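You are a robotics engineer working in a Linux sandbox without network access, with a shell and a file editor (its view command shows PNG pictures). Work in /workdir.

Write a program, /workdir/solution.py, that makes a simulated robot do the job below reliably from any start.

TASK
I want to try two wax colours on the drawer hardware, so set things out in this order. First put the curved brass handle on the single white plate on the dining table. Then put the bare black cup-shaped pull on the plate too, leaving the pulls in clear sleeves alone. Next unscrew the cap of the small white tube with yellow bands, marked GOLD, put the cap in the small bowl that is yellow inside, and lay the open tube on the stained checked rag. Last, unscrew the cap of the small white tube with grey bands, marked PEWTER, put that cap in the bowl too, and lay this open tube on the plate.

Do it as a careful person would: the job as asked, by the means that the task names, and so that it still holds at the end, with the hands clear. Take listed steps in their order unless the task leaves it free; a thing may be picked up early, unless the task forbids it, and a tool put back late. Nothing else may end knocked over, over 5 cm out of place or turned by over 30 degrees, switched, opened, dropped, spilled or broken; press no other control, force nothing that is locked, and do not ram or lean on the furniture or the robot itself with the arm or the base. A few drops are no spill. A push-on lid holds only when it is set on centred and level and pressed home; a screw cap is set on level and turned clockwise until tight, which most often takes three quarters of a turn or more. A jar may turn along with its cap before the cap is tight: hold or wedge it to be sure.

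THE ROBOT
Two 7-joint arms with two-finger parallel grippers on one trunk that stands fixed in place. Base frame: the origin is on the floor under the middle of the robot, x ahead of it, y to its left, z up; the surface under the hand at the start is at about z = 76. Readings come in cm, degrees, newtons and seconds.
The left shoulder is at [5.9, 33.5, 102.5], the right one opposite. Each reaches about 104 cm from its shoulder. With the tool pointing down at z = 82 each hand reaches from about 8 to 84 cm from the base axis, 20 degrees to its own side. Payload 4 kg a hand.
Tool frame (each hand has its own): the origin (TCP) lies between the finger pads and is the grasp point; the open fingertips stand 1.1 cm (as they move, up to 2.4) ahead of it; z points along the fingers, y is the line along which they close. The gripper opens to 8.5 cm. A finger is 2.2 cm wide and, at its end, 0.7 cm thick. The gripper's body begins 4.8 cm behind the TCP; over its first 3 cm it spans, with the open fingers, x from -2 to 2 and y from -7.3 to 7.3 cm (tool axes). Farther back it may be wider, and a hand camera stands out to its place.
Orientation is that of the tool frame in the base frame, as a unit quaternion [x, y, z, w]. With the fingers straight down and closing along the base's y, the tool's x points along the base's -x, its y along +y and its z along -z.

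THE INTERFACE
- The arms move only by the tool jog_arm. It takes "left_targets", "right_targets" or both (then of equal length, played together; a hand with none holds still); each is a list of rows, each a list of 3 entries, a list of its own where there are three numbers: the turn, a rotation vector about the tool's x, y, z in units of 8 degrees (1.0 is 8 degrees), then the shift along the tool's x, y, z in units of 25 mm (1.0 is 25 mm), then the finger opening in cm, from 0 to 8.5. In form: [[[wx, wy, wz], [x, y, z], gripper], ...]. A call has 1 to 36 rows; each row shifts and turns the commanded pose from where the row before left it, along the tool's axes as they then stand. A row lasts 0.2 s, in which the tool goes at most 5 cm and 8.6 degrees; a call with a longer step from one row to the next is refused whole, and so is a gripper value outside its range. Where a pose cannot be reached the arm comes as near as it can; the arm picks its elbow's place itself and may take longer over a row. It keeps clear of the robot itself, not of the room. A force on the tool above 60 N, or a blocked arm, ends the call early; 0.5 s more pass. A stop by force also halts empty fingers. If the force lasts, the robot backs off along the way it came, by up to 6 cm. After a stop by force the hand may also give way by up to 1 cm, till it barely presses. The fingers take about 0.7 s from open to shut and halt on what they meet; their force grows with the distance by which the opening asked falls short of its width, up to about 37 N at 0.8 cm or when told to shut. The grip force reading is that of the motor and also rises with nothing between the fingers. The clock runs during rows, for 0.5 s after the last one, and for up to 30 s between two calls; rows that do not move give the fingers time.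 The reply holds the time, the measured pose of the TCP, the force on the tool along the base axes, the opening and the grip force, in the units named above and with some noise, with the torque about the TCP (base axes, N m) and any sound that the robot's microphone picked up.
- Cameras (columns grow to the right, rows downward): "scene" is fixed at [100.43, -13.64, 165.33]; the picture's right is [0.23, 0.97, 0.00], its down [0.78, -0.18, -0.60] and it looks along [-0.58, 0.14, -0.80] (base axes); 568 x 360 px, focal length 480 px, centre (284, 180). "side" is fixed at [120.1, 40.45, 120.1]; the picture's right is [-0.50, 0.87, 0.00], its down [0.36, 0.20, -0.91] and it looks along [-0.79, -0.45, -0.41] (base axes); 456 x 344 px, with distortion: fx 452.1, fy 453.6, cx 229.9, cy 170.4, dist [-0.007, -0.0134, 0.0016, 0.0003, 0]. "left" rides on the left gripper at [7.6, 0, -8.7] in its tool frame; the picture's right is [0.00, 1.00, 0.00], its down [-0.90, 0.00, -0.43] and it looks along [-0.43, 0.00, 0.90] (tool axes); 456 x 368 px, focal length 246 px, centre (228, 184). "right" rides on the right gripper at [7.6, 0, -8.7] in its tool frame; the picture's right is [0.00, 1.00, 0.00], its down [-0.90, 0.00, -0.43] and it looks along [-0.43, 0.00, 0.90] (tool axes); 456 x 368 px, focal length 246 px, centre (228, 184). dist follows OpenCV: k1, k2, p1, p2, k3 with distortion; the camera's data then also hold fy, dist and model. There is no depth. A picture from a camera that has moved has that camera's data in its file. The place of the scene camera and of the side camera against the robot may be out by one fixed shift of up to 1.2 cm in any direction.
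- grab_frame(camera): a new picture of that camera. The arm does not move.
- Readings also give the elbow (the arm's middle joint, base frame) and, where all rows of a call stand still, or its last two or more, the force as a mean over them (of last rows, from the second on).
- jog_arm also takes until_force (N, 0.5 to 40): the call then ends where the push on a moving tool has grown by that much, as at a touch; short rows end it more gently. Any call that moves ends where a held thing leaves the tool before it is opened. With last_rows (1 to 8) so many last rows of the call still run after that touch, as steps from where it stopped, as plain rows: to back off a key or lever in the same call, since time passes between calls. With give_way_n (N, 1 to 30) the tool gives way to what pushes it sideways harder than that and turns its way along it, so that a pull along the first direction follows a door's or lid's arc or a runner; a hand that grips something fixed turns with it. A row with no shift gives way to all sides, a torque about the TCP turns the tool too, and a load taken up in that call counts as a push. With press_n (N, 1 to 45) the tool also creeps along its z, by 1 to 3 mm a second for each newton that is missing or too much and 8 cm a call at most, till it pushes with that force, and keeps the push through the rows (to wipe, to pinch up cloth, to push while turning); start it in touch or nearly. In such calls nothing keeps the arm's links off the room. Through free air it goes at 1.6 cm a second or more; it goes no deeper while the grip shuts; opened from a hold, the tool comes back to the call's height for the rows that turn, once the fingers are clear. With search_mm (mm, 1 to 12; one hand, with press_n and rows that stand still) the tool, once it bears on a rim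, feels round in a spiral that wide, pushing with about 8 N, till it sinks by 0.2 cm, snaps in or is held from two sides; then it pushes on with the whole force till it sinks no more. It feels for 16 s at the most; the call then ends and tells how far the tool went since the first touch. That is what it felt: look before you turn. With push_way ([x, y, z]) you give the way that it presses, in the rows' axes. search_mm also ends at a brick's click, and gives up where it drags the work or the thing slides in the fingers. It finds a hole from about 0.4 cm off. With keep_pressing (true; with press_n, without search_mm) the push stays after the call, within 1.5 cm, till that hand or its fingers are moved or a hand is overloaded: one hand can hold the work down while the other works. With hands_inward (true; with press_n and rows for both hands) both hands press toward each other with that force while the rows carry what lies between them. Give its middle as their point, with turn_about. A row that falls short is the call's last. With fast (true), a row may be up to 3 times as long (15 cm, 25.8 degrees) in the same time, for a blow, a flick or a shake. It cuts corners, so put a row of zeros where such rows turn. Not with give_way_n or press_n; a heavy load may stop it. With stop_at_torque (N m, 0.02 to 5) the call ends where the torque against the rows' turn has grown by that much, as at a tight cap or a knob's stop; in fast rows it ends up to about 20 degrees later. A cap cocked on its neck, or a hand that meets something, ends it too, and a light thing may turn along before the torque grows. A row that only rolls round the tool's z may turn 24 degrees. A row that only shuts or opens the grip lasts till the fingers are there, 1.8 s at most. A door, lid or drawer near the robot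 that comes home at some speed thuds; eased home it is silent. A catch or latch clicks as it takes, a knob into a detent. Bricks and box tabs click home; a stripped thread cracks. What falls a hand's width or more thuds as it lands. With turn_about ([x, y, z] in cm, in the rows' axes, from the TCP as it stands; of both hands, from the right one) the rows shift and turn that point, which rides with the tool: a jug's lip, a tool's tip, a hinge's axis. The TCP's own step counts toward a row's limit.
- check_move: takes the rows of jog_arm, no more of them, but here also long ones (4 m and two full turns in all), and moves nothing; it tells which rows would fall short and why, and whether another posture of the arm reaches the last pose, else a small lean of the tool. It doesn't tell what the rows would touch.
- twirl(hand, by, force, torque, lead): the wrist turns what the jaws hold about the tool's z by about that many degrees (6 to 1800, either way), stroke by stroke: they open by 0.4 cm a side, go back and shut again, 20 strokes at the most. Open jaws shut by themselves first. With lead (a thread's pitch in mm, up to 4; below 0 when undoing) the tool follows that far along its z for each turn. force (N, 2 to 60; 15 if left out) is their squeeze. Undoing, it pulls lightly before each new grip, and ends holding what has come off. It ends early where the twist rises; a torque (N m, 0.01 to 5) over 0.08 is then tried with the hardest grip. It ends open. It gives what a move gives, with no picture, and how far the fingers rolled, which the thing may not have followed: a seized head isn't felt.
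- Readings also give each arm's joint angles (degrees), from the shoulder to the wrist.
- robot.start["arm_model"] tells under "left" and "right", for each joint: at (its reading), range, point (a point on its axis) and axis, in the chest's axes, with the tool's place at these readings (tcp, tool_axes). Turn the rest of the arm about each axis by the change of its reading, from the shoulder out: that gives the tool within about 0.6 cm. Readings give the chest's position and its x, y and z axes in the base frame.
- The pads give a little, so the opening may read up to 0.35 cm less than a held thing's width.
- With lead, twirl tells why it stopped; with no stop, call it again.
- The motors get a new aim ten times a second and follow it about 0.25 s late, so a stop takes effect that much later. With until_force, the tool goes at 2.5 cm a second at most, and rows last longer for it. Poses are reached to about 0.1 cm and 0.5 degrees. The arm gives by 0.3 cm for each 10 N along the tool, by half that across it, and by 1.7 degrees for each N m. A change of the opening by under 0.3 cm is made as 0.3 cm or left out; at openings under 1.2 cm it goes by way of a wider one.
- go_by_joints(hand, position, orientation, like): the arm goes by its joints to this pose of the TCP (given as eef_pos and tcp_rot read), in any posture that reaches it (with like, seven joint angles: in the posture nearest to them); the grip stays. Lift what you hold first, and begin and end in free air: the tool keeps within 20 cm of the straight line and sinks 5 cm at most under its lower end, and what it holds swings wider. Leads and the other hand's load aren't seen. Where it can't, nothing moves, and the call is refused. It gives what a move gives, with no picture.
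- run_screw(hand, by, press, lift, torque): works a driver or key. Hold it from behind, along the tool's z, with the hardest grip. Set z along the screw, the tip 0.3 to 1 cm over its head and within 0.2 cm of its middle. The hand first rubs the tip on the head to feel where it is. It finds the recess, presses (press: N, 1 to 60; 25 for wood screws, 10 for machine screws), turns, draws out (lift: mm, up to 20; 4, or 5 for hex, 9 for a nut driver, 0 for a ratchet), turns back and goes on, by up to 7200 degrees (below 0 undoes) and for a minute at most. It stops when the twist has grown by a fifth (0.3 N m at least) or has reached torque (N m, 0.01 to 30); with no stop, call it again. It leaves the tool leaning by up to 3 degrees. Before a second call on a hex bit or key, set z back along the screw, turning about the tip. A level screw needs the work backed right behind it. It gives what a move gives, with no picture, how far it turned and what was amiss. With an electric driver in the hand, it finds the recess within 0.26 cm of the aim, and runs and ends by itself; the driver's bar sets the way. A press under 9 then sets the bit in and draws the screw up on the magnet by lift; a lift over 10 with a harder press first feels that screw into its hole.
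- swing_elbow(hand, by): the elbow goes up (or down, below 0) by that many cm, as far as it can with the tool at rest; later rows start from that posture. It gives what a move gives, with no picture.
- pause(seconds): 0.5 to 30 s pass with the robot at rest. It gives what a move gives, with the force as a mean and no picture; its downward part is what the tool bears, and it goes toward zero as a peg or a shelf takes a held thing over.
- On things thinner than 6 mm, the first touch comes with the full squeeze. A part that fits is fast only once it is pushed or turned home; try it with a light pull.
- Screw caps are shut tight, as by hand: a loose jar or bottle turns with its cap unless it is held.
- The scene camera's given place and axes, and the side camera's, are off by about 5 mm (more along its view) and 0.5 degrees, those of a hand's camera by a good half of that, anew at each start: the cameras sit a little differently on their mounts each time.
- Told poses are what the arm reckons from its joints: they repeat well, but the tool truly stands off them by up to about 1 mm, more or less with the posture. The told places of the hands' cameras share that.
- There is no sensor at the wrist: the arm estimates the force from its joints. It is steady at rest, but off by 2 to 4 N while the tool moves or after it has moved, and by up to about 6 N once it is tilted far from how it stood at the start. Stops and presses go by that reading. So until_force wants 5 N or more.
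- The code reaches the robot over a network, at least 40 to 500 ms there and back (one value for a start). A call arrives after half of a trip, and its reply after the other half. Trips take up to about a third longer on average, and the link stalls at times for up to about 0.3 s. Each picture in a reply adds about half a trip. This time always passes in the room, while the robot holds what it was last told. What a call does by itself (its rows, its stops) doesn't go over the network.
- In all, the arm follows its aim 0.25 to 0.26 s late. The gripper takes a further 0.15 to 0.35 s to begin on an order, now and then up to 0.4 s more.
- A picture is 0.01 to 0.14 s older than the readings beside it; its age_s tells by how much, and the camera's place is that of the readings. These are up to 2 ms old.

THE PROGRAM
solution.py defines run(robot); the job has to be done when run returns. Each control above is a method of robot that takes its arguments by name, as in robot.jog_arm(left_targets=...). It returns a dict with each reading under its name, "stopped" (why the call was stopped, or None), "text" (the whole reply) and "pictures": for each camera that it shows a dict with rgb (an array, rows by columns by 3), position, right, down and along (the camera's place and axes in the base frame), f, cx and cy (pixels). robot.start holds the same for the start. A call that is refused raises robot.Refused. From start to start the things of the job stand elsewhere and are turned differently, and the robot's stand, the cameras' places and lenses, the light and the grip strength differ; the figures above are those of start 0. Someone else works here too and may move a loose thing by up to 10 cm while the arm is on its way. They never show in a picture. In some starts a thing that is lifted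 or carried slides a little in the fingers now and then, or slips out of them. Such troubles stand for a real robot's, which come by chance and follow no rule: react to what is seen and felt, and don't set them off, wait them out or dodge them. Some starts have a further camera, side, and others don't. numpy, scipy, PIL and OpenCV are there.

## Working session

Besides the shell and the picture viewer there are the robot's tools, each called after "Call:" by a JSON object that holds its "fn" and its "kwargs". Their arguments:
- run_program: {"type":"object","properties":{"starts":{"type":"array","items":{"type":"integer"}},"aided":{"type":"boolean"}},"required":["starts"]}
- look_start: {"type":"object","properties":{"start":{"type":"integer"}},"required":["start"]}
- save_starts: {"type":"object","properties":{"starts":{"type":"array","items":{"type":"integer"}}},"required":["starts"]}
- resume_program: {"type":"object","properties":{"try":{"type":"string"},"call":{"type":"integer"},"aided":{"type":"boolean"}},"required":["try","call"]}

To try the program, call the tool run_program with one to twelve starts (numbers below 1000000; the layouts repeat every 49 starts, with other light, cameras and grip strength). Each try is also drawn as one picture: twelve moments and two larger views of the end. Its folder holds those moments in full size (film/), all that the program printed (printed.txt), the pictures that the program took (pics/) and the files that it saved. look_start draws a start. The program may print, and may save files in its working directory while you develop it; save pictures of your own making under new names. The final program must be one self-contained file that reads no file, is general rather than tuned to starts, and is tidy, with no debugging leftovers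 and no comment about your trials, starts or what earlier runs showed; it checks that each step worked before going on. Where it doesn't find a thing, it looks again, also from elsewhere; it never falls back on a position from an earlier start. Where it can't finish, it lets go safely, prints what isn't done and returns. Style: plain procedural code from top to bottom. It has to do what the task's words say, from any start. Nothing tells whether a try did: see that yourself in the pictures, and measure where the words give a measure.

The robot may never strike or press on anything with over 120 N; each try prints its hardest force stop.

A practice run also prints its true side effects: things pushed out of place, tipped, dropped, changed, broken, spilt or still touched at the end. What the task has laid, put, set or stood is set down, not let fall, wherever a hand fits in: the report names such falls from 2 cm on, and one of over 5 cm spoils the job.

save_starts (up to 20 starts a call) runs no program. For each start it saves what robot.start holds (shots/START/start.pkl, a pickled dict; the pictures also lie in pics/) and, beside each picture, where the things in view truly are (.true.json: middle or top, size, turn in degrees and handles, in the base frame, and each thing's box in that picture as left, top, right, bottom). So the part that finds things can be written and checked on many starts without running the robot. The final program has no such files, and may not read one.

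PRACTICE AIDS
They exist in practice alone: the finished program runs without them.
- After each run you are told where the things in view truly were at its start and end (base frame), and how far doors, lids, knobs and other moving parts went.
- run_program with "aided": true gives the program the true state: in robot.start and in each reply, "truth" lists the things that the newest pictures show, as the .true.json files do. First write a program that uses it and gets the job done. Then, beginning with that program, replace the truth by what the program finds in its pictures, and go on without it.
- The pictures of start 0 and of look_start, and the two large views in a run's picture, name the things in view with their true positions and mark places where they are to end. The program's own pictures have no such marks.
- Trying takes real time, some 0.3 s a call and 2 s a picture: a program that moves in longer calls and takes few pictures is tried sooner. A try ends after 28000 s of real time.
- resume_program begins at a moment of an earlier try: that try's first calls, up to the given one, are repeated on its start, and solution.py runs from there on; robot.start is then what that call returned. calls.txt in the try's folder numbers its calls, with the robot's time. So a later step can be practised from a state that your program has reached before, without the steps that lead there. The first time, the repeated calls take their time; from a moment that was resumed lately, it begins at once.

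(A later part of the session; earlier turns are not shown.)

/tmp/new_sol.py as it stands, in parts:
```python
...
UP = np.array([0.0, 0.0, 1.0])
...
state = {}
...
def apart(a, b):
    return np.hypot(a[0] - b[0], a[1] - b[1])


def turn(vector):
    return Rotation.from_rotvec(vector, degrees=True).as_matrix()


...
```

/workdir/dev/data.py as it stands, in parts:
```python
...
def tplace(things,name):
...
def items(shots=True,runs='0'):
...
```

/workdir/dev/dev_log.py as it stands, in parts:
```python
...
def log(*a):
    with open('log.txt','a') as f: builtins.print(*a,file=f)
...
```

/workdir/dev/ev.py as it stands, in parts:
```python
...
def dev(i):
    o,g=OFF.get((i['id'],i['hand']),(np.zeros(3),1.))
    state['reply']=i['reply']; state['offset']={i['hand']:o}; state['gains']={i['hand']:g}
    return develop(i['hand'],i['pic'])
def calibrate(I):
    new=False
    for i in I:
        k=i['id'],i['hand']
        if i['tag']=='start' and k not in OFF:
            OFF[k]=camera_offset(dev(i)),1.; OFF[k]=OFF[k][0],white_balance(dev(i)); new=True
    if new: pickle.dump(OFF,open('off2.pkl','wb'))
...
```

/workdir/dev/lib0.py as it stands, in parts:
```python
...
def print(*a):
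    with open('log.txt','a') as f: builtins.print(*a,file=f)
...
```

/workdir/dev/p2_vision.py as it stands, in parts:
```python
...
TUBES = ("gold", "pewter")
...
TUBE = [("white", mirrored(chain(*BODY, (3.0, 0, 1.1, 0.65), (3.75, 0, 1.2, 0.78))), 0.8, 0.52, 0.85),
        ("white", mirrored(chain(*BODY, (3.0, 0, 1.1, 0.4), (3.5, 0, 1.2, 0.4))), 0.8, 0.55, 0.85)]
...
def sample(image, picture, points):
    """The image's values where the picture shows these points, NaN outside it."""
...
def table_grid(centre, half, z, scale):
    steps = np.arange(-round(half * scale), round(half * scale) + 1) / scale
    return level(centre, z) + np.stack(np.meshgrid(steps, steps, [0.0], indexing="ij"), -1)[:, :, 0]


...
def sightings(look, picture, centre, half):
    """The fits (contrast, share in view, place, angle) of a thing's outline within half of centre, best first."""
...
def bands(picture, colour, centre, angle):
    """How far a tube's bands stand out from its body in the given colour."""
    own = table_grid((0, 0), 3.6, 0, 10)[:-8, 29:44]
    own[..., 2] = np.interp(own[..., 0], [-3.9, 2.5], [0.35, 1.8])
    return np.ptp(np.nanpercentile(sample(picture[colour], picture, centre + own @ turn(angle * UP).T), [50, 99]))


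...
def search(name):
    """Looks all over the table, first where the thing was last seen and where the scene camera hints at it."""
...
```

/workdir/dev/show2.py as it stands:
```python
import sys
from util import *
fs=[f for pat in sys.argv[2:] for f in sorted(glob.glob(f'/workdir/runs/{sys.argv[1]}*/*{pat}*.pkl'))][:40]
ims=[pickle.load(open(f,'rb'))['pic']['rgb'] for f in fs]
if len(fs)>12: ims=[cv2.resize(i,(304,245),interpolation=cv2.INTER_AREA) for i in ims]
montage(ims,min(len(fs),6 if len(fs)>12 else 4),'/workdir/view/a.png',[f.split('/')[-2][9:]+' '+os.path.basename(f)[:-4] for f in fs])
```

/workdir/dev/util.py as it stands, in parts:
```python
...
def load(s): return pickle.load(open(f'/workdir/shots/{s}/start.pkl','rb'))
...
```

View /workdir/view/a.png

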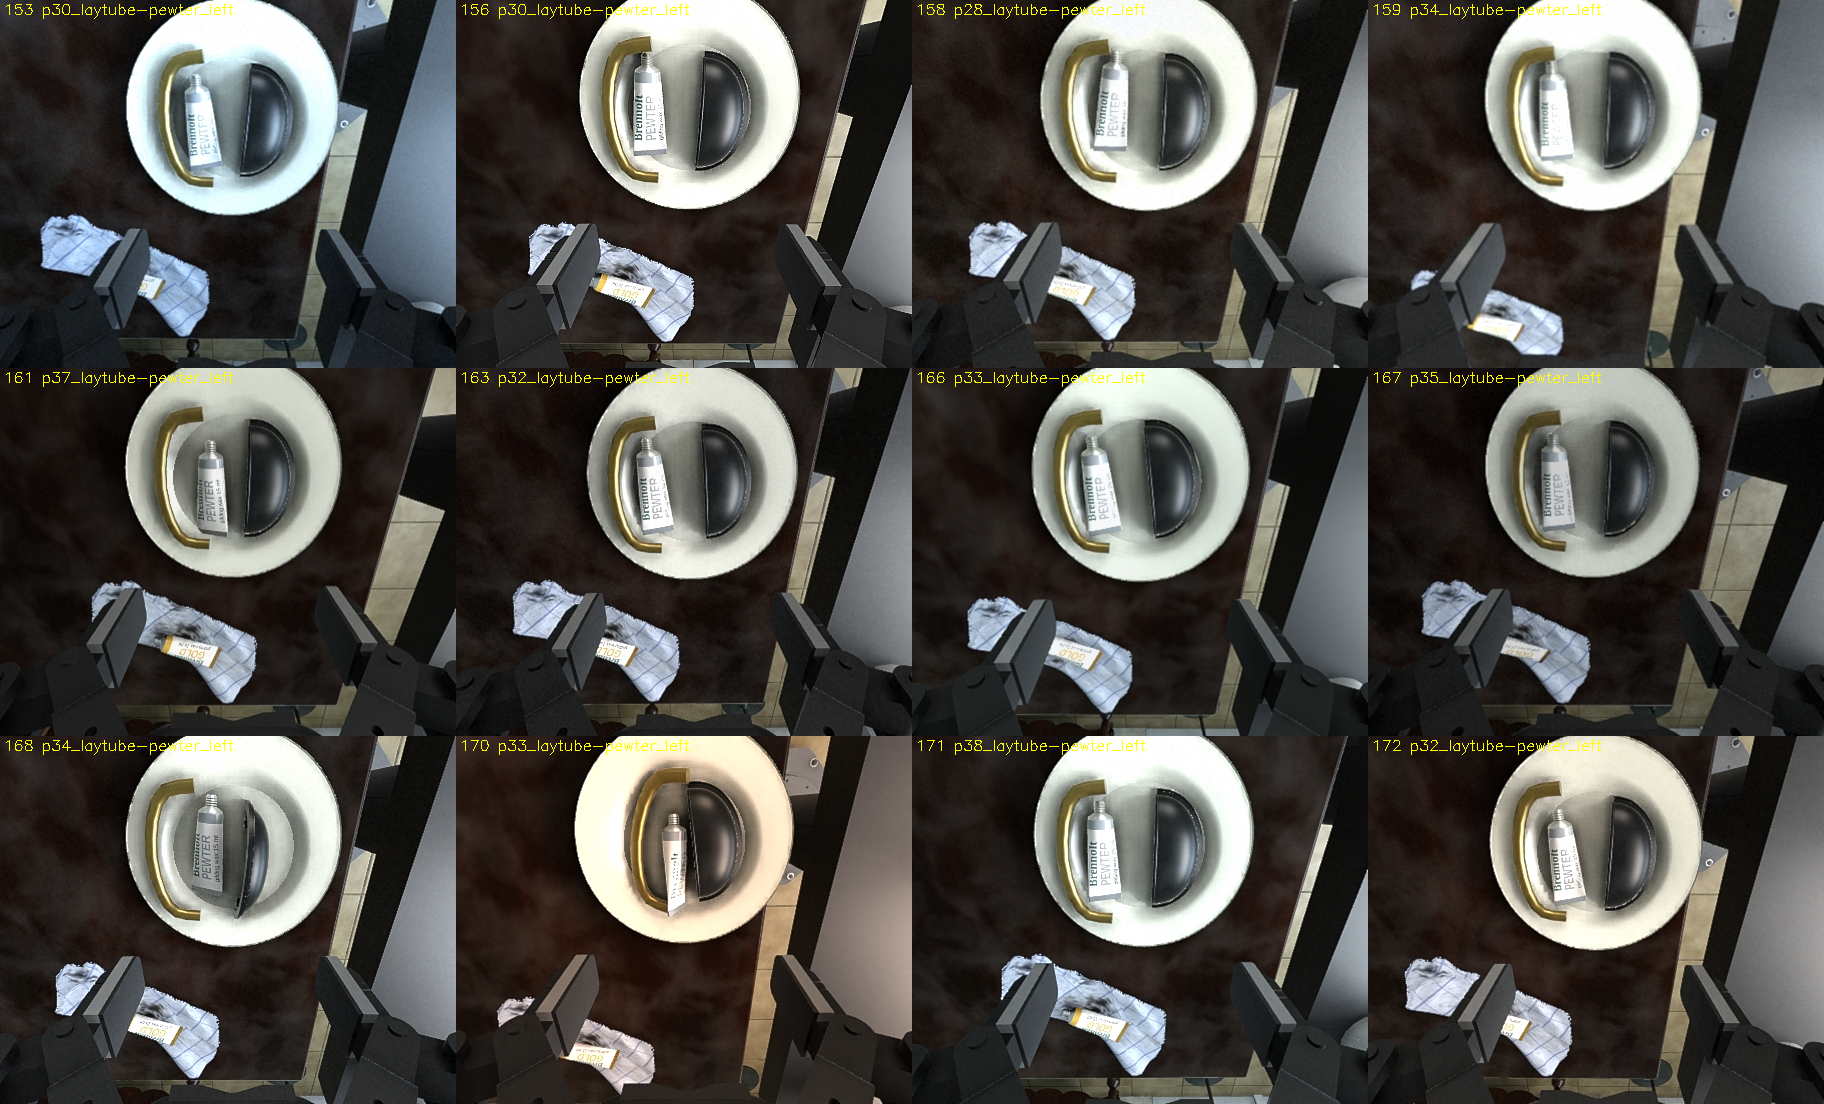

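```bash
cd /workdir/runs; c(){ sed -E 's/ q \[.*\] e [0-9]+//' | cut -c1-150; }; echo 161; sed -n '/PUT_ASIDE right/,/SEARCH pewter/p' 029_start161/log.txt | grep -v SIGHT | c | head -42; echo 171; sed -n '/CHANGED_AREA/,/TUBE_TIP/p' 029_start171/log.txt | c | head -40; echo 170;  sed -n '/SEARCH handle/,/AREA brass/p' 029_start170/log.txt | grep -v SIGHT| c; cd ../dev; python show2.py 029_start170 pickup-handle carryto-plate putonplate
```

```text
161
PUT_ASIDE right [ 51.  -10.8  76. ]
  212.8 r 11 [ 42.11 -42.25 101.94] -158 [-0.  0.] g 3.81 3.81 0.0 F [-0.3, 1.2, 0.4] 
  215.5 l 10 [ 51.41 -10.16  85.5 ] -130 [0. 0.] g 8.5 8.47 0.1 F [0.0, 0.9, 0.0] 
PIC 26 pickup-pewter left
BANDS yellowness 0.1
BANDS orange 0.0
SEE pewter (array([ 50.3, -11.4]), 52) true ([50.4, -11.6, 76.7], 140.0, 83)
  217.5 l 4 [ 50.85 -10.87  81.98] -128 [ 0. -0.] g 4.2 4.2 0.1 F [-1.8, -0.3, 0.0] 
  219.7 l 8 [ 50.82 -10.69  78.45] -128 [0. 0.] g 4.2 4.2 0.1 F [-1.7, -0.7, -0.7] 
  222.1 l 3 [ 50.8  -10.69  78.47] -128 [0. 0.] g 1.85 2.31 11.1 F [-1.8, -0.7, -0.9] 
  223.7 l 5 [ 50.87 -10.73  85.03] -128 [0. 0.] g 1.85 2.31 11.2 F [-1.4, 0.0, -1.5] 
  228.9 l 23 [ 54.51 -11.06  84.4 ] 80 [ -6. -33.] g 1.85 2.31 10.7 F [-0.9, -1.6, -2.2] 
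PIC 27 unscrew-pewter left
TUBE_TIP [3.46 0.15 1.25] 1.52
  231.9 r 10 [ 52.   -25.2   94.31] 170 [ 9. 49.] g 4.0 4.09 0.1 F [-0.3, 0.1, -0.4] 
  233.3 r 3 [ 53.15 -17.51  87.78] 170 [ 9. 49.] g 4.0 4.09 0.0 F [-0.3, 0.8, 2.2] 
  235.2 r 6 [ 53.63 -15.59  86.12] 170 [ 9. 49.] g 4.0 4.09 0.0 F [0.7, -2.4, 1.3] 
  237.0 r 3 [ 53.63 -15.61  86.13] 170 [ 9. 49.] g 0 1.47 27.5 F [0.8, -2.5, 1.4] 
GRIP_CAP True
  238.6 l 3 [ 54.5  -11.07  84.45] 80 [ -6. -33.] g 4.0 3.99 0.1 F [-1.4, -0.8, -0.4] 
  241.2 r 5 [ 53.66 -15.64  86.22] 80 [ 9. 49.] g 0 0.0 16.7 F [0.8, -0.3, 1.5] STOP stopped in row 5 (right hand): the held thing left the tool; the 
  242.0 l 1 [ 54.44 -11.05  83.54] 80 [ -6. -33.] g 4.0 3.99 0.0 F [-0.9, -0.1, -0.5] 
  243.8 l 3 [ 54.52 -10.98  83.57] 80 [ -6. -32.] g 0 1.85 27.5 F [-0.5, 0.0, 0.2] 
  245.7 r 3 [ 53.66 -15.64  86.22] 80 [ 9. 49.] g 3.0 3.01 0.0 F [0.9, -0.3, 1.4] 
  247.9 r 5 [ 53.68 -15.66  86.19] -10 [ 8. 49.] g 3.0 3.01 0.0 F [-0.8, -0.7, 1.0] 
  249.7 r 3 [ 53.67 -15.65  86.18] -10 [ 8. 49.] g 0 0.0 23.3 F [-0.7, -0.5, 0.9] 
  251.6 r 3 [ 53.68 -15.65  86.19] -10 [ 8. 49.] g 3.6 3.6 0.0 F [-0.6, -0.4, 0.9] 
  252.4 r 1 [ 53.71 -15.27  85.82] -10 [ 8. 49.] g 3.6 3.6 0.0 F [1.7, -0.5, 1.1] 
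  254.2 r 3 [ 53.7  -15.29  85.93] -10 [ 8. 49.] g 0 0.0 22.3 F [0.6, 0.2, 1.2] 
  256.1 r 3 [ 53.7  -15.29  85.93] -10 [ 8. 49.] g 3.6 3.6 0.1 F [0.6, 0.3, 1.2] 
  256.9 r 1 [ 53.82 -14.86  85.57] -10 [ 8. 49.] g 3.6 3.6 0.0 F [-0.7, -1.1, 0.3] 
  258.7 r 3 [ 53.87 -14.89  85.85] -10 [ 8. 49.] g 0 0.0 18.1 F [0.0, -0.5, 4.5] 
  261.0 r 3 [ 53.85 -14.9   85.89] -10 [ 8. 49.] g 3.6 3.6 0.1 F [0.5, 0.2, 0.6] 
  261.8 r 1 [ 53.89 -14.53  85.23] -10 [ 8. 49.] g 3.6 3.6 0.1 F [-0.5, -1.4, 2.3] 
  263.7 r 3 [ 53.97 -14.73  85.84] -10 [ 9. 49.] g 0 0.0 18.0 F [-2.0, -5.2, 10.4] 
  266.3 r 3 [ 53.91 -14.82  85.84] -10 [ 9. 49.] g 3.6 3.6 0.2 F [-0.6, -0.3, 0.4] 
  267.2 r 1 [ 53.99 -14.18  85.04] -10 [ 9. 49.] g 3.6 3.6 0.6 F [-1.3, -2.2, 2.1] 
GRIP_CAP False
UNSCREW pewter False
  268.4 r 3 [ 53.9  -14.23  84.9 ] -10 [ 9. 49.] g 4.0 3.99 0.0 F [0.4, -4.4, 1.9] 
  270.2 r 6 [ 52.85 -20.16  90.08] -10 [ 9. 49.] g 4.0 3.99 0.0 F [0.8, -0.8, 1.1] 
  273.5 r 13 [ 42.04 -40.31 102.05] 46 [-0.  0.] g 4.0 3.99 0.0 F [-0.6, 3.1, 0.6] 
171
CHANGED_AREA 11.2
  206.2 r 8 [ 41.87 -50.55 102.08] -133 [ 0. -0.] g 8.5 8.52 0.1 F [0.9, -0.5, 2.2] 
  209.8 l 14 [ 45.94 -18.56  85.46] -150 [-0.  0.] g 8.5 8.52 0.1 F [0.1, -0.1, -0.6] 
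PIC 26 pickup-pewter left
SIGHTINGS white 0.87/1.00@45.3,-18.8,32
BANDS yellowness 0.1
BANDS orange 14.0
SIGHTINGS white 0.72/1.00@45.3,-18.8,30
BANDS yellowness 0.1
BANDS orange 13.8
SEE pewter None true ([45.3, -19.0, 76.7], 120.0, 83)
PIC 27 search-pewter scene
SIGHTINGS white 0.56/1.00@43.6,-20.7,32 0.41/1.00@20.8,-14.7,276 0.41/1.00@20.9,-24.7,272
  215.8 l 17 [ 42.17  36.08 101.8 ] -88 [ 0. -0.] g 8.5 8.52 0.0 F [1.0, -0.7, -0.9] 
  219.1 r 13 [ 46.55 -30.87 101.92] -30 [-0. -0.] g 8.5 8.52 0.0 F [0.9, -1.6, 1.1] 
PIC 28 search-pewter right
SIGHTINGS white 0.80/1.00@45.4,-19.0,32 0.89/0.34@22.6,-45.8,82 0.09/0.87@34.9,-27.8,278
BANDS yellowness 0.1
BANDS orange 2.6
SEE pewter (array([ 45.4, -19. ]), 32) true ([45.3, -19.0, 76.7], 120.0, 83)
SEARCH pewter (array([ 45.4, -19. ,  76. ]), np.int64(32))
  221.8 r 6 [ 41.91 -50.59 101.9 ] -66 [-0.  0.] g 8.5 8.52 0.1 F [1.8, 0.7, 1.1] 
  225.9 l 17 [ 46.13 -18.54  85.23] -148 [-0.  0.] g 8.5 8.52 0.1 F [-0.2, -0.6, -1.5] 
PIC 29 pickup-pewter left
SIGHTINGS white 0.86/1.00@45.3,-18.9,32
BANDS yellowness 0.0
BANDS orange 12.9
SIGHTINGS white 0.71/1.00@45.3,-18.9,30
BANDS yellowness 0.0
BANDS orange 13.1
SEE pewter None true ([45.3, -19.0, 76.7], 120.0, 83)
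PIC 30 search-pewter scene
SIGHTINGS white 0.56/1.00@43.6,-20.7,32 0.41/1.00@20.9,-24.7,272 0.41/1.00@20.8,-14.7,276
  231.2 l 17 [ 41.99  36.05 101.93] -86 [ 0. -0.] g 8.5 8.52 0.0 F [0.4, -1.1, -0.2] 
  233.1 r 6 [ 46.61 -30.81 102.13] -30 [ 0. -0.] g 8.5 8.52 0.0 F [1.1, 0.9, 1.4] 
PIC 31 search-pewter right
SIGHTINGS white 0.76/1.00@45.4,-19.0,32 0.87/0.33@22.6,-45.6,80 0.11/1.00@70.3,-54.7,128
BANDS yellowness 0.1
BANDS orange 1.8
SEE pewter (array([ 45.4, -19. ]), 32) true ([45.3, -19.0, 76.7], 120.0, 83)
170
SEARCH handle (array([63.1,  9.8, 76. ]), np.int64(270))
   15.0 l 6 [63.06  9.81 85.34] 0 [-0.  0.] g 8.5 8.51 0.0 F [0.3, 1.8, 0.7] 
PIC 12 pickup-handle left
SEE handle (array([63. ,  9.8]), 268) true ([63.2, 11.2, 76.5], 179.0, 0)
   17.6 l 4 [63.01  9.83 82.03] -2 [0. 0.] g 3.0 3.04 0.1 F [0.8, 0.6, 1.2] 
   19.8 l 8 [63.01  9.8  78.5 ] -2 [-0. -0.] g 3.0 3.04 0.0 F [-0.4, 1.4, 0.4] 
   21.4 l 3 [63.01  9.82 78.5 ] -2 [-0. -0.] g 0.0 0.95 43.6 F [-0.3, 1.6, 0.3] 
   23.1 l 5 [62.96  9.78 85.07] -2 [-0. -0.] g 0.0 0.95 44.0 F [1.9, 0.8, -0.5] 
   25.7 l 10 [31.96  0.23 88.8 ] 65 [0. 0.] g 0.0 0.95 43.9 F [0.9, 0.5, -1.3] 
PIC 13 carryto-plate left
SEE plate (array([30.3, -3. ]), 0) true ([30.5, -3.1, 77.0], 86.0, 0)
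   27.4 l 4 [36.29 -3.04 84.42] 90 [-0.  0.] g 0.0 0.95 43.8 F [-0.2, 1.5, -0.7] 
   28.8 l 4 [36.33 -3.06 82.45] 90 [0. 0.] g 0.0 0.95 43.4 F [1.1, 0.5, -0.3] 
   31.6 l 10 [36.4  -3.   80.06] 90 [0. 0.] g 0.0 0.95 43.5 F [-1.5, -0.4, 0.5] STOP stopped in row 10 (left hand): the force on the tool changed by a
   32.5 l 1 [36.39 -3.   80.07] 90 [0. 0.] g 0.0 0.95 44.1 F [-1.0, -0.9, -0.2] 
   34.1 l 3 [36.36 -3.   80.08] 90 [0. 0.] g 2.15 2.13 0.1 F [-0.5, -0.2, -0.6] 
   35.5 l 4 [36.39 -3.01 83.2 ] 90 [ 0. -0.] g 2.15 2.13 0.0 F [0.4, -0.3, 0.6] 
   36.4 l 1 [36.38 -3.01 84.39] 90 [-0. -0.] g 2.15 2.13 0.0 F [1.0, 1.7, -1.0] 
SET_DOWN left True
   37.8 l 4 [30.31  0.32 93.02] 90 [ 0. -0.] g 8.5 8.47 0.0 F [-0.2, 0.1, 0.5] 
PIC 14 putonplate-handle left
SEE plate (array([30.9, -2.8]), 0) true ([31.1, -3.0, 77.0], 85.0, 0)
AREA brass 10.1
```

View /workdir/view/a.png

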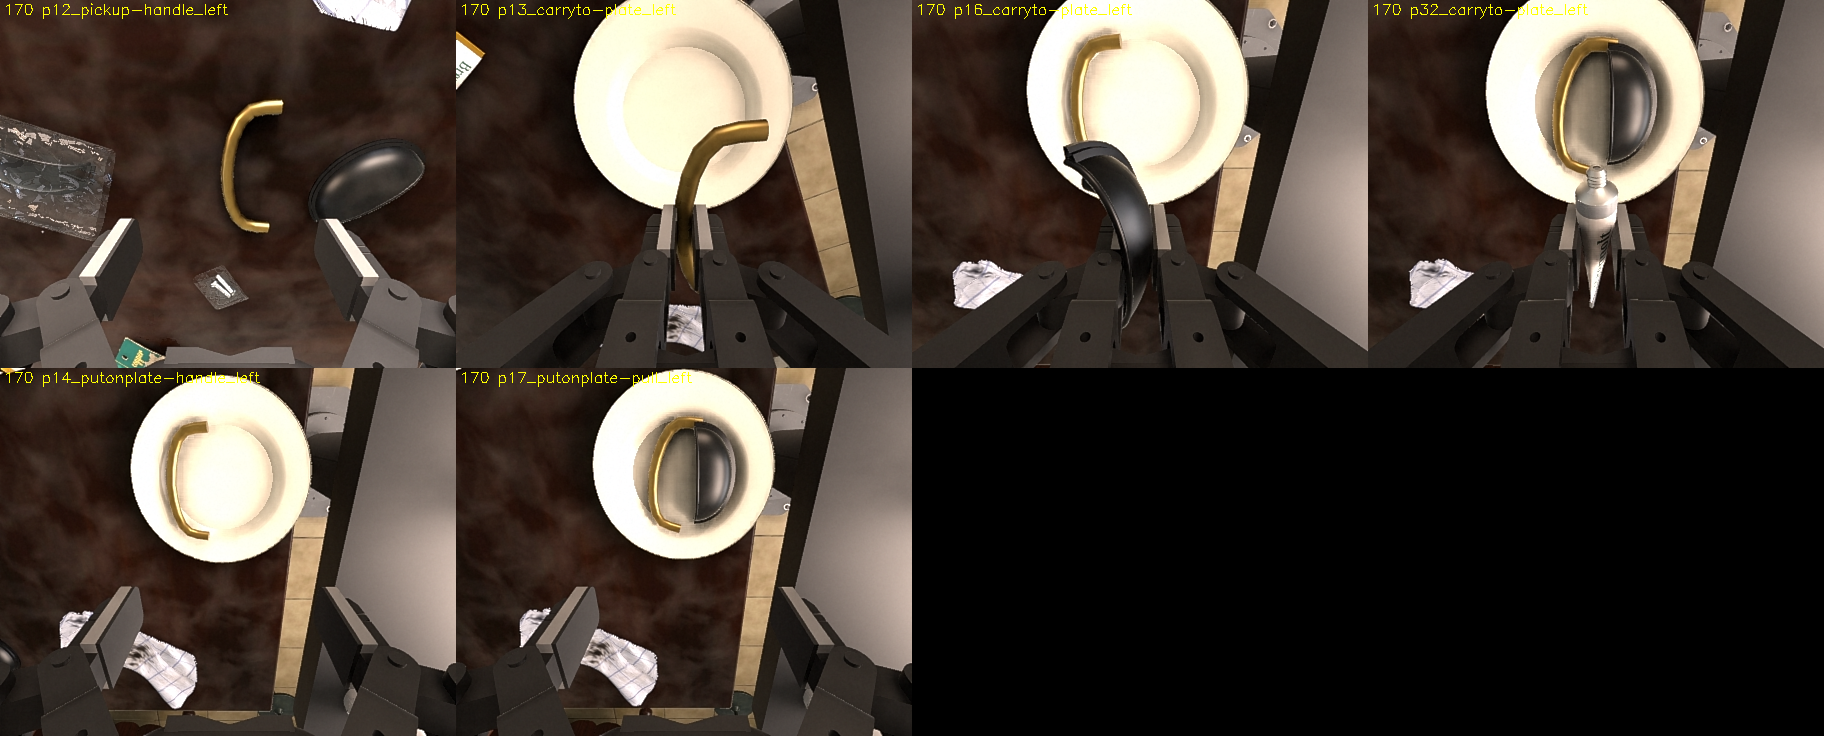

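```bash
cd /workdir/dev; python - <<'EOF'
import glob,re
for d in sorted(glob.glob('/workdir/runs/02[389]*')):
    L=open(d+'/log.txt').read().split('\n')
    i=[k for k,l in enumerate(L) if l.startswith('SET_DOWN')][0]
    pl0=[l for l in L[:i] if l.startswith('SEE plate')][-1]; pl1=[l for l in L[i:] if l.startswith('SEE plate')][0]
    f=lambda l:[float(x) for x in re.findall(r'-?\d+\.\d*',l)]
    a,b=f(pl0),f(pl1)
    j=max(k for k in range(i) if L[k].startswith('SEE plate'))
    mv=[l for l in L[j:i] if l.startswith('  ')]
    g=[l for l in L[:j] if ' 3 [' in l and ' g 0.0' in l][-1]
    print(d[14:],'seen-true %.1f %.1f'%(a[0]-a[2],a[1]-a[3]),'moved %.1f %.1f'%(b[2]-a[2],b[3]-a[3]),'grasp z',f(g)[3],'z',[f(l)[3] for l in mv[1:5]],'rel %.1f %.1f'%(f(mv[2])[1]-a[2],f(mv[2])[2]-a[3]),'STOP' if any('STOP' in l for l in mv) else '',re.search(r'\] (-?\d+ \[.*?\])',mv[2]).group(1))
EOF
python - <<'EOF'
import pickle,glob,cv2,numpy as np
fs=sorted(glob.glob('/workdir/runs/029_start171/*pickup-pewter*'))[:1]+sorted(glob.glob('/workdir/runs/029_start171/*pickup-gold*'))[:1]
ims=[cv2.resize(pickle.load(open(f,'rb'))['pic']['rgb'][80:260,140:320],None,fx=3,fy=3,interpolation=cv2.INTER_NEAREST) for f in fs]
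cv2.imwrite('/workdir/view/a.png',np.hstack(ims)[...,::-1])
EOF
grep -h -A1 "BANDS yellowness" /workdir/runs/02[389]*/log.txt | grep -v "^--" | cut -c1-22 | paste - - | awk '{print $3,$4,$5,$6}' | sort | uniq -c | sort -k2,2n -k5,5n | awk '{printf "%s/%s ",$2,($4=="orange"?$5:$4)}'
```

```text
023_start15 seen-true -0.1 0.2 moved 0.2 0.1 grasp z 78.46 z [82.57, 80.01, 80.1, 80.12] rel 6.0 0.1 STOP -90 [-0. -0.]
023_start22 seen-true 0.2 0.4 moved 0.0 0.0 grasp z 78.59 z [82.61, 80.26, 80.31, 80.37] rel 6.5 0.4 STOP -90 [-4.  0.]
023_start28 seen-true -0.1 -0.3 moved 0.3 0.1 grasp z 78.62 z [82.71, 80.22, 80.29, 80.29] rel 6.0 0.1 STOP 90 [  0. -12.]
023_start37 seen-true -0.1 -0.2 moved 0.0 0.0 grasp z 78.51 z [82.51, 80.02, 80.09, 80.18] rel 6.0 -0.2 STOP -90 [-0. -0.]
023_start51 seen-true 0.1 -0.2 moved 0.0 0.0 grasp z 78.5 z [82.5, 80.13, 80.18, 80.24] rel 6.2 -0.2 STOP -90 [-0. -0.]
023_start66 seen-true 0.2 -0.1 moved 0.5 0.0 grasp z 78.51 z [82.47, 80.09, 80.16, 80.18] rel 6.3 -0.1 STOP 90 [0. 0.]
023_start86 seen-true -0.2 0.3 moved 0.3 0.1 grasp z 78.53 z [82.44, 80.05, 80.14, 80.18] rel 6.0 0.3 STOP -90 [ 0. -0.]
023_start98 seen-true -0.2 -0.2 moved 0.3 -0.1 grasp z 78.48 z [82.49, 80.02, 80.11, 80.14] rel 5.9 -0.2 STOP 90 [-0. -0.]
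028_start105 seen-true 0.0 0.4 moved 0.4 0.0 grasp z 78.47 z [82.55, 80.03, 80.13, 80.17] rel 6.3 0.3 STOP -90 [0. 0.]
028_start116 seen-true 0.2 -0.1 moved 0.0 0.0 grasp z 78.53 z [82.57, 80.11, 80.18, 80.25] rel 6.2 -0.1 STOP -90 [-0. -0.]
028_start129 seen-true 0.2 0.5 moved 0.0 0.0 grasp z 78.53 z [82.63, 80.16, 80.29, 80.33] rel 6.3 0.6 STOP -90 [-0.  0.]
028_start36 seen-true 0.0 0.0 moved 0.0 0.0 grasp z 78.62 z [82.62, 80.25, 80.38, 80.42] rel 6.1 0.3 STOP 90 [ 0. -8.]
028_start4 seen-true -0.0 0.1 moved 0.5 0.1 grasp z 78.45 z [82.49, 80.1, 80.12, 80.13] rel 6.1 0.1 STOP -90 [0. 0.]
028_start59 seen-true 0.3 -0.1 moved 0.2 -0.1 grasp z 78.48 z [82.59, 80.13, 80.19, 80.25] rel 6.4 -0.2 STOP -90 [ 0. -0.]
028_start75 seen-true 0.1 -0.1 moved 0.3 -0.2 grasp z 78.59 z [82.51, 79.91, 80.12, 82.71] rel 3.9 -5.1  180 [1. 0.]
028_start86 seen-true -0.1 0.3 moved 0.3 0.1 grasp z 78.48 z [82.49, 80.03, 80.11, 80.14] rel 6.0 0.3 STOP -90 [0. 0.]
029_start153 seen-true -0.1 -0.2 moved 0.3 -0.1 grasp z 78.46 z [82.38, 80.06, 80.11, 80.13] rel 6.0 -0.2 STOP 90 [0. 0.]
029_start156 seen-true 0.0 0.1 moved 0.0 0.0 grasp z 78.44 z [82.45, 80.04, 80.09, 80.18] rel 6.1 0.1 STOP 90 [0. 0.]
029_start158 seen-true 0.2 -0.2 moved 0.0 0.0 grasp z 78.53 z [82.6, 80.16, 80.23, 80.28] rel 6.2 -0.1 STOP 90 [-0.  0.]
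029_start159 seen-true 0.0 0.1 moved 0.2 0.0 grasp z 78.4 z [82.39, 80.08, 80.12, 80.21] rel 6.2 0.0 STOP 90 [-0. -0.]
029_start161 seen-true 0.1 -0.2 moved 0.5 -0.1 grasp z 78.45 z [82.51, 80.06, 80.14, 80.15] rel 6.2 -0.2 STOP 90 [ 0. -0.]
029_start163 seen-true 0.2 0.4 moved 0.0 0.0 grasp z 78.52 z [82.44, 80.14, 80.23, 80.27] rel 6.3 0.3 STOP -90 [-0. -0.]
029_start166 seen-true 0.1 -0.2 moved 0.0 0.0 grasp z 78.52 z [82.54, 80.1, 80.17, 80.24] rel 6.2 -0.3 STOP 90 [0. 0.]
029_start167 seen-true -0.2 0.0 moved 0.0 0.0 grasp z 78.57 z [82.64, 80.05, 80.13, 80.16] rel 5.8 -0.0 STOP 90 [-0. -0.]
029_start168 seen-true 0.2 -0.1 moved 0.0 0.0 grasp z 78.55 z [82.64, 80.16, 80.19, 80.28] rel 6.3 -0.1 STOP 90 [-0.  0.]
029_start170 seen-true -0.2 0.1 moved 0.6 0.1 grasp z 78.5 z [82.45, 80.06, 80.07, 80.08] rel 5.9 0.1 STOP 90 [0. 0.]
029_start171 seen-true 0.0 0.2 moved 0.0 0.0 grasp z 78.57 z [82.63, 80.18, 80.31, 80.35] rel 6.2 -0.1 STOP -90 [-0.  8.]
029_start172 seen-true -0.1 -0.2 moved 0.0 0.0 grasp z 78.47 z [82.45, 80.1, 80.15, 80.2] rel 6.0 -0.3 STOP -90 [-0.  0.]
(array([/BANDS (array([/BANDS (array([/BANDS (array([/BANDS (array([/BANDS (array([/BANDS (array([46.77/yellowness (array([47./BANDS None/( None/([5 (array([/BANDS (array([/BANDS (array([/BANDS 0.0/0.0 (array([/BANDS (array([46.6/yellowness (array([46.82/yellowness 0.0/yellowness (array([51.37/yellowness 0.0/yellowness (array([51.96/yellowness 0.0/yellowness 0.0/yellowness 0.0/1.0 0.0/2.5 0.0/yellowness 0.0/2.7 0.0/2.9 0.0/3.3 0.0/3.4 0.0/3.7 0.0/3.8 (array([46.47/yellowness 0.0/yellowness (array([46.72/yellowness 0.0/yellowness 0.0/4.7 0.0/yellowness 0.0/yellowness 0.0/yellowness 0.0/yellowness (array([51.46/yellowness (array([51.57/yellowness (array([46.8,/yellowness (array([46.6/yellowness 0.1/yellowness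 0.1/0.0 0.1/0.7 0.1/1.6 0.1/1.8 0.1/2.3 0.1/2.7 0.1/yellowness 0.1/yellowness 0.1/yellowness 0.1/yellowness 0.1/6.8 0.2/0.0 0.2/yellowness 0.2/2.4 0.2/yellowness 0.2/7.6 0.3/3.5 0.3/4.2 0.3/5.1 0.4/yellowness 0.4/3.8 0.5/yellowness 0.5/yellowness 0.5/yellowness 0.7/yellowness 0.8/yellowness 1.3/yellowness 1.7/yellowness 1.8/yellowness 2.0/yellowness 2.0/yellowness 2.1/yellowness 2.3/yellowness 2.5/gold 2.6/yellowness 2.8/yellowness 3.5/yellowness 4.3/yellowness 4.4/yellowness 4.6/gold 4.7/gold 4.8/pewter 4.9/gold 4.9/white 5.0/yellowness 5.0/yellowness 5.1/yellowness 5.1/yellowness 5.1/yellowness 5.2/gold 5.2/yellowness 5.3/gold 5.3/gold 5.3/pewter 5.4/pewter 5.6/gold 5.7/gold 5.7/gold 6.0/gold 6.1/gold 6.1/gold 6.2/gold 6.4/gold 6.4/gold 6.4/gold 6.5/gold 6.5/gold 6.6/gold 6.7/gold 6.7/yellowness 6.8/gold 6.9/yellowness 7.0/gold 7.1/gold 7.3/gold 12.9/yellowness 13.1/yellowness 13.8/yellowness 14.0/yellowness 
```

View /workdir/view/a.png

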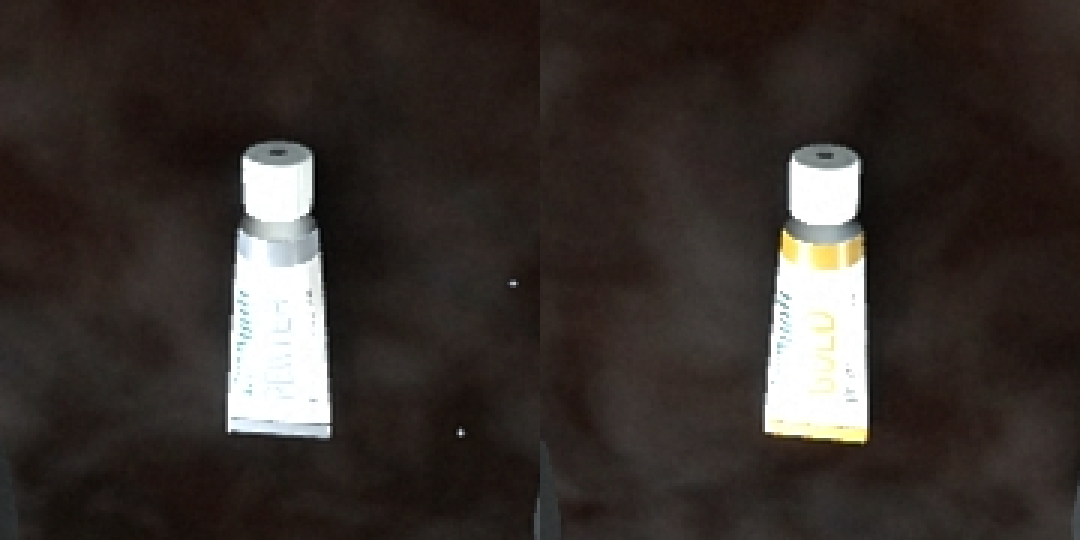

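```bash
cd /workdir/dev; cat data.py; cat ev.py | head -40; cat ev10.py
```

```text
from util import *
from scipy.spatial.transform import Rotation
import re
NAMES=dict(handle='curved brass handle',pull='cup pull',gold='gold wax tube',pewter='pewter wax tube',plate='tea plate',bowl='small bowl',rag='checked rag')
def hd(a): return np.array([np.cos(np.radians(a)),np.sin(np.radians(a)),0])
def tplace(things,name):
    ts=[t for t in things if t['name']==NAMES[name]]
    if not ts: return None
    t=ts[0]; c=np.array([*t['centre'][:2],76.])
    if name=='handle': return c+1.25*hd(t['yaw']+90),t['yaw']+90
    if name=='pull': return c,t['yaw']+90
    if name in('gold','pewter'):
        ks=[np.array(k['centre']) for k in things if k['name']=='tube cap' and np.linalg.norm(np.array(k['centre'])-t['centre'])<4.3]
        return c,(np.degrees(np.arctan2(ks[0][1]-c[1],ks[0][0]-c[0])) if ks else t['yaw']-90)
    return c,0
def items(shots=True,runs='0'):
    out=[]
    if shots:
      for s in sorted(int(x) for x in os.listdir('/workdir/shots')):
        d=load(s); th={}
        for cam in d['pictures']:
            for t in truth(s,cam): th[(t['name'],tuple(t.get('centre',t.get('top',[]))))]=t
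        for h in('left','right'):
            out.append(dict(id=f's{s}',tag='start',hand=h,pic=d['pictures'][h],reply=d,things=list(th.values())))
    for f in sorted(glob.glob(f'/workdir/runs/{runs}*/p*_*.pkl')):
        if int(f.split('/')[-2][:3])<15: continue
        d=pickle.load(open(f,'rb'))
        if d['cam'] not in('left','right'): continue
        out.append(dict(id=f.split('/')[-2],n=os.path.basename(f).split('_')[0],tag='_'.join(os.path.basename(f).split('_')[1:-1]),hand=d['cam'],pic=d['pic'],reply=d['reply'],things=d['reply'].get('truth',[])))
    return out
import sys, time, collections
from data import *
cv2.setNumThreads(1)
np.set_printoptions(precision=2,suppress=True,linewidth=220)
exec(open('p1_motion.py').read()+open('p2_vision.py').read()+open('p3_task.py').read())
OFF=pickle.load(open('off2.pkl','rb')) if os.path.exists('off2.pkl') else {}
def dev(i):
    o,g=OFF.get((i['id'],i['hand']),(np.zeros(3),1.))
    state['reply']=i['reply']; state['offset']={i['hand']:o}; state['gains']={i['hand']:g}
    return develop(i['hand'],i['pic'])
def calibrate(I):
    new=False
    for i in I:
        k=i['id'],i['hand']
        if i['tag']=='start' and k not in OFF:
            OFF[k]=camera_offset(dev(i)),1.; OFF[k]=OFF[k][0],white_balance(dev(i)); new=True
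    if new: pickle.dump(OFF,open('off2.pkl','wb'))
def vis(name,p,pl):
    d=LOOKS[name][0][1]; g=np.concatenate([d[:,:3]+(d[:,3:]+.4)*heading(a) for a in range(0,360,20)])
    return np.isfinite(top_view(p,'grey',pl[0]+g@turn(pl[1]*UP).T)).mean()
# every look of a thing: misses and false finds
from ev import *
from multiprocessing import Pool
N=sys.argv[1]
I=items(); calibrate(I)
I=[i for i in I if (i['tag']=='start' and i['id'][0]=='s') or i['tag']=='survey' or N in i['tag']]
def one(k):
    i=I[k]; p=dev(i); out=[]
    pl=tplace(i['things'],N); v=vis(N,p,pl) if pl else 0
    for n,look in enumerate(LOOKS[N]):
        state['places']={}
        S=sightings(look,p,p['tcp'],30)
        S=[s for s in S if s[1]>.85 and s[0]>.15 and WORK_X[0]<s[2][0]<WORK_X[1] and genuine(N,p,*s[2:])]
        hit=[s[0] for s in S if pl and apart(s[2],pl[0])<3]
        miss=[s for s in S if not(pl and apart(s[2],pl[0])<3)]
        out.append((n,k,v,max(hit,default=0),max(miss,key=lambda s:s[0]) if miss else None))
    return out
t=time.time()
R=[r for o in Pool(2).map(one,range(len(I)),4) for r in o]; print(time.time()-t)
def kd(i):
    t=[t for t in i['things'] if t['name']==NAMES[N]][0]; pl=tplace(i['things'],'plate')
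    return 'plate' if pl and apart(t['centre'],pl[0])<8 else 'tilted' if t.get('tilt',0)>40 else 'table'
for n in range(len(LOOKS[N])):
    r=[x for x in R if x[0]==n]
    print('==',n)
    for kind in('table','plate','tilted'):
        pos=sorted([(x[3],I[x[1]]['id'],I[x[1]].get('n',''),I[x[1]]['hand'][0]) for x in r if x[2]>.97 and kd(I[x[1]])==kind])
        if pos: print(kind,len(pos),np.percentile([p[0] for p in pos],[0,5,25,50,100]),*['%.2f %s %s %s;'%p for p in pos[:4 if n==0 else 0]])
    neg=sorted([(*x[4][:2],I[x[1]]['id'],I[x[1]].get('n',''),I[x[1]]['hand'][0],x[4][2][:2].round().tolist()) for x in r if x[4]],reverse=True)
    print(' neg',*['%.2f/%.2f %s %s %s %s;'%p for p in neg[:4]])
```

```bash
cd /workdir/dev; export OMP_NUM_THREADS=1 OPENBLAS_NUM_THREADS=1; cat > ev13.py <<'EOF'
# band colours of every tube-like sighting
from ev import *
from multiprocessing import Pool
I=items(); calibrate(I)
I=[i for i in I if i['tag'] in('start','survey') or i['tag'].startswith(('search','pickup'))]
I=[i for i in I if not(i['tag']=='start' and i.get('n','p05') not in('p05','p06'))]
def one(k):
    i=I[k]; p=dev(i); out=[]
    for c,sh,ce,an in sightings(TUBE[0],p,p['tcp'],32):
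        if c>.5 and sh>.85:
            kind='other'
            for n in TUBES:
                pl=tplace(i['things'],n)
                if pl and apart(pl[0],ce)<2: kind=n
            own = table_grid((0, 0), 3.6, 0, 10)[:-8, 29:44]
            own[..., 2] = np.interp(own[..., 0], [-3.9, 2.5], [0.35, 1.8]); pts=ce + own @ turn(an * UP).T
            bal=np.float32(np.minimum(i['pic']["rgb"] * state["gains"][i['hand']], 255))
            rgb=np.stack([sample(ch,p,pts) for ch in cv2.split(cv2.GaussianBlur(bal,(0,0),.7))],-1)
            out.append(dict(id=i['id'],n=i.get('n',''),hand=i['hand'],kind=kind,c=c,ce=ce,an=an,d=np.linalg.norm(ce-p['position']),y=bands(p,'yellowness',ce,an),o=bands(p,'orange',ce,an),rgb=rgb,white=sample(p['white'],p,pts)))
    return out
t=time.time(); print(len(I))
R=[r for o in Pool(2).map(one,range(len(I)),4) for r in o]; print(time.time()-t)
pickle.dump(R,open('tubes.pkl','wb'))
for kind in('gold','pewter','other'):
    r=[x for x in R if x['kind']==kind]; print(kind,len(r),'y',np.percentile([x['y'] for x in r],[0,5,50,95,100]),'o',np.percentile([x['o'] for x in r],[0,5,50,95,99,100]))
print(collections.Counter((int(round(x['ce'][0]/5)*5),int(round(x['ce'][1]/5)*5)) for x in R if x['kind']=='other'))
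EOF
python ev13.py
```

```text
848
144.93192744255066
gold 301 y [0.37 2.02 5.31 6.9  7.92] o [ 0.    0.    0.07  9.24 13.32 15.45]
pewter 276 y [0.   0.   0.12 0.33 0.62] o [ 0.    0.    0.44  6.59 10.9  14.04]
other 27 y [0.16 0.18 0.79 2.3  3.01] o [ 0.    0.    4.78 21.89 23.26 23.72]
Counter({(95, 25): 5, (95, 20): 4, (100, 30): 3, (25, 5): 3, (95, 30): 2, (25, -10): 2, (20, -25): 1, (25, -40): 1, (25, -20): 1, (25, -25): 1, (25, -30): 1, (25, 15): 1, (20, 0): 1, (20, -40): 1})
```

```bash
cd /workdir/dev; python - <<'EOF'
import pickle,numpy as np,cv2
R=pickle.load(open('tubes.pkl','rb'))
def meas(x):
    r,g,b=np.moveaxis(x['rgb'],-1,0)
    w=x['white']
    f=lambda m:np.ptp(np.nanpercentile(m,[50,99]))
    return f((r-b)/np.sqrt(g+10)), f(w*np.maximum(r-g,0)), f(w*np.maximum(r-np.maximum(g,b),0))
ims=[]
for x in R:
    if x['kind']=='other' and x['ce'][0]>80 or (x['kind']=='gold' and x['y']<1.5):
        print(x['kind'],x['id'],x['n'],x['ce'][:2].round(1),'c%.2f d%.0f y%.1f o%.1f'%(x['c'],x['d'],x['y'],x['o']),np.round(meas(x),1))
        ims.append(cv2.resize(np.uint8(np.nan_to_num(x['rgb'])),None,fx=3,fy=3))
for k in('gold','pewter'):
    print(k,np.percentile([meas(x) for x in R if x['kind']==k],[0,5,50,95,99,100],axis=0).T.round(1))
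cv2.imwrite('/workdir/view/a.png',np.hstack(ims)[...,::-1])
EOF
```

```text
other 016_start22 p05 [94.9 20.3] c0.75 d50 y1.3 o18.4 [ 3.9 34.5 34.6]
other 016_start31 p05 [100.  30.] c0.73 d56 y1.0 o14.9 [ 2.8 28.2 28.5]
other 016_start37 p05 [95.7 30.2] c0.77 d53 y1.7 o4.8 [ 3.  21.8 21.8]
other 018_start10 p05 [95.  30.2] c0.75 d52 y0.8 o20.0 [ 3.1 29.8 29.8]
other 018_start13 p05 [95.2 25.1] c0.72 d51 y0.6 o21.7 [ 2.8 30.  30. ]
other 018_start15 p05 [95.  20.3] c0.70 d50 y1.2 o18.6 [ 3.6 35.4 35.4]
other 018_start22 p05 [94.9 20.3] c0.75 d50 y1.3 o17.8 [ 3.8 33.9 33.9]
other 018_start28 p05 [95.2 20.1] c0.78 d50 y1.1 o22.0 [ 4.2 34.1 34.1]
other 018_start31 p05 [100.  30.] c0.73 d56 y1.0 o14.9 [ 2.8 28.2 28.5]
other 018_start8 p05 [95.2 25.3] c0.72 d51 y0.9 o16.9 [ 3.1 28.1 29.6]
gold 023_start86 p19 [46.9 -8.4] c0.66 d45 y0.5 o0.0 [0.4 0.5 0.5]
gold 023_start86 p40 [46.5 -8.5] c0.75 d32 y0.8 o0.0 [0.6 0.  0. ]
gold 026_start129 p33 [51.7 -8.5] c0.69 d42 y0.7 o0.0 [0.6 0.  0. ]
gold 026_start129 p49 [51.6 -8.5] c0.75 d34 y0.7 o0.0 [0.5 0.  0. ]
other 026_start129 p57 [100.3  30.1] c0.79 d40 y1.2 o23.7 [ 4.3 41.8 41.8]
gold 026_start209 p15 [ 46.8 -13.5] c0.59 d45 y0.4 o0.0 [0.5 2.1 2.1]
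gold 026_start209 p26 [ 46.8 -13.5] c0.65 d45 y0.7 o0.0 [0.8 3.3 3.3]
gold 026_start209 p28 [ 46.6 -13.5] c0.72 d39 y1.5 o0.0 [1.6 3.8 3.8]
other 026_start36 p59 [95.6 25.4] c0.78 d43 y0.6 o13.2 [ 2.7 17.8 17.9]
other 026_start36 p73 [95.5 25.3] c0.78 d42 y3.0 o15.3 [ 8.1 38.  38.3]
other 026_start36 p75 [95.5 25.3] c0.81 d36 y2.4 o16.5 [ 6.8 36.8 37.1]
gold 027_start209 p11 [ 46.9 -13.5] c0.62 d45 y0.4 o0.0 [0.5 2.3 2.3]
gold 028_start116 p13 [47.  -8.7] c0.75 d45 y1.4 o0.0 [1.3 0.  0. ]
gold [[ 0.4  2.1  6.6  9.   9.5 10.3]
 [ 0.   0.8 22.  35.8 39.2 40.9]
 [ 0.   0.8 22.3 36.5 39.2 41.5]]
pewter [[0.  0.  0.2 0.5 0.7 0.8]
 [0.  0.  0.3 3.2 5.3 6.1]
 [0.  0.  0.  2.7 4.8 6.4]]
```

View /workdir/view/a.png

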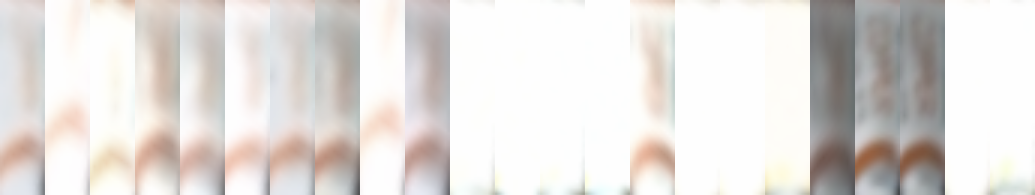

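```bash
cd /workdir/dev; python - <<'EOF'
import pickle,numpy as np,cv2
R=pickle.load(open('tubes.pkl','rb'))
def w(x):
    r,g,b=np.moveaxis(x['rgb'],-1,0)
    return np.ptp(np.nanpercentile((r-b)/np.sqrt(g+10),[50,99]))
print(np.percentile([x['y']/w(x) for x in R if x['kind']=='gold' and w(x)>1.4],[0,1,5,50,95,100]).round(2))
print(np.sort([x['y']/w(x) for x in R if x['kind']=='other' and x['ce'][0]>80]).round(2))
print('gold near',np.percentile([w(x) for x in R if x['kind']=='gold' and x['d']<26],[0,1,5,50]).round(2),'pewter near',np.percentile([w(x) for x in R if x['kind']=='pewter' and x['d']<26],[50,95,100]).round(2))
EOF
```

```text
[0.68 0.68 0.7  0.82 1.   1.04]
[0.22 0.22 0.26 0.26 0.28 0.29 0.32 0.33 0.33 0.35 0.35 0.36 0.37 0.57]
gold near [4.2  4.35 4.57 8.56] pewter near [0.15 0.49 0.68]
```

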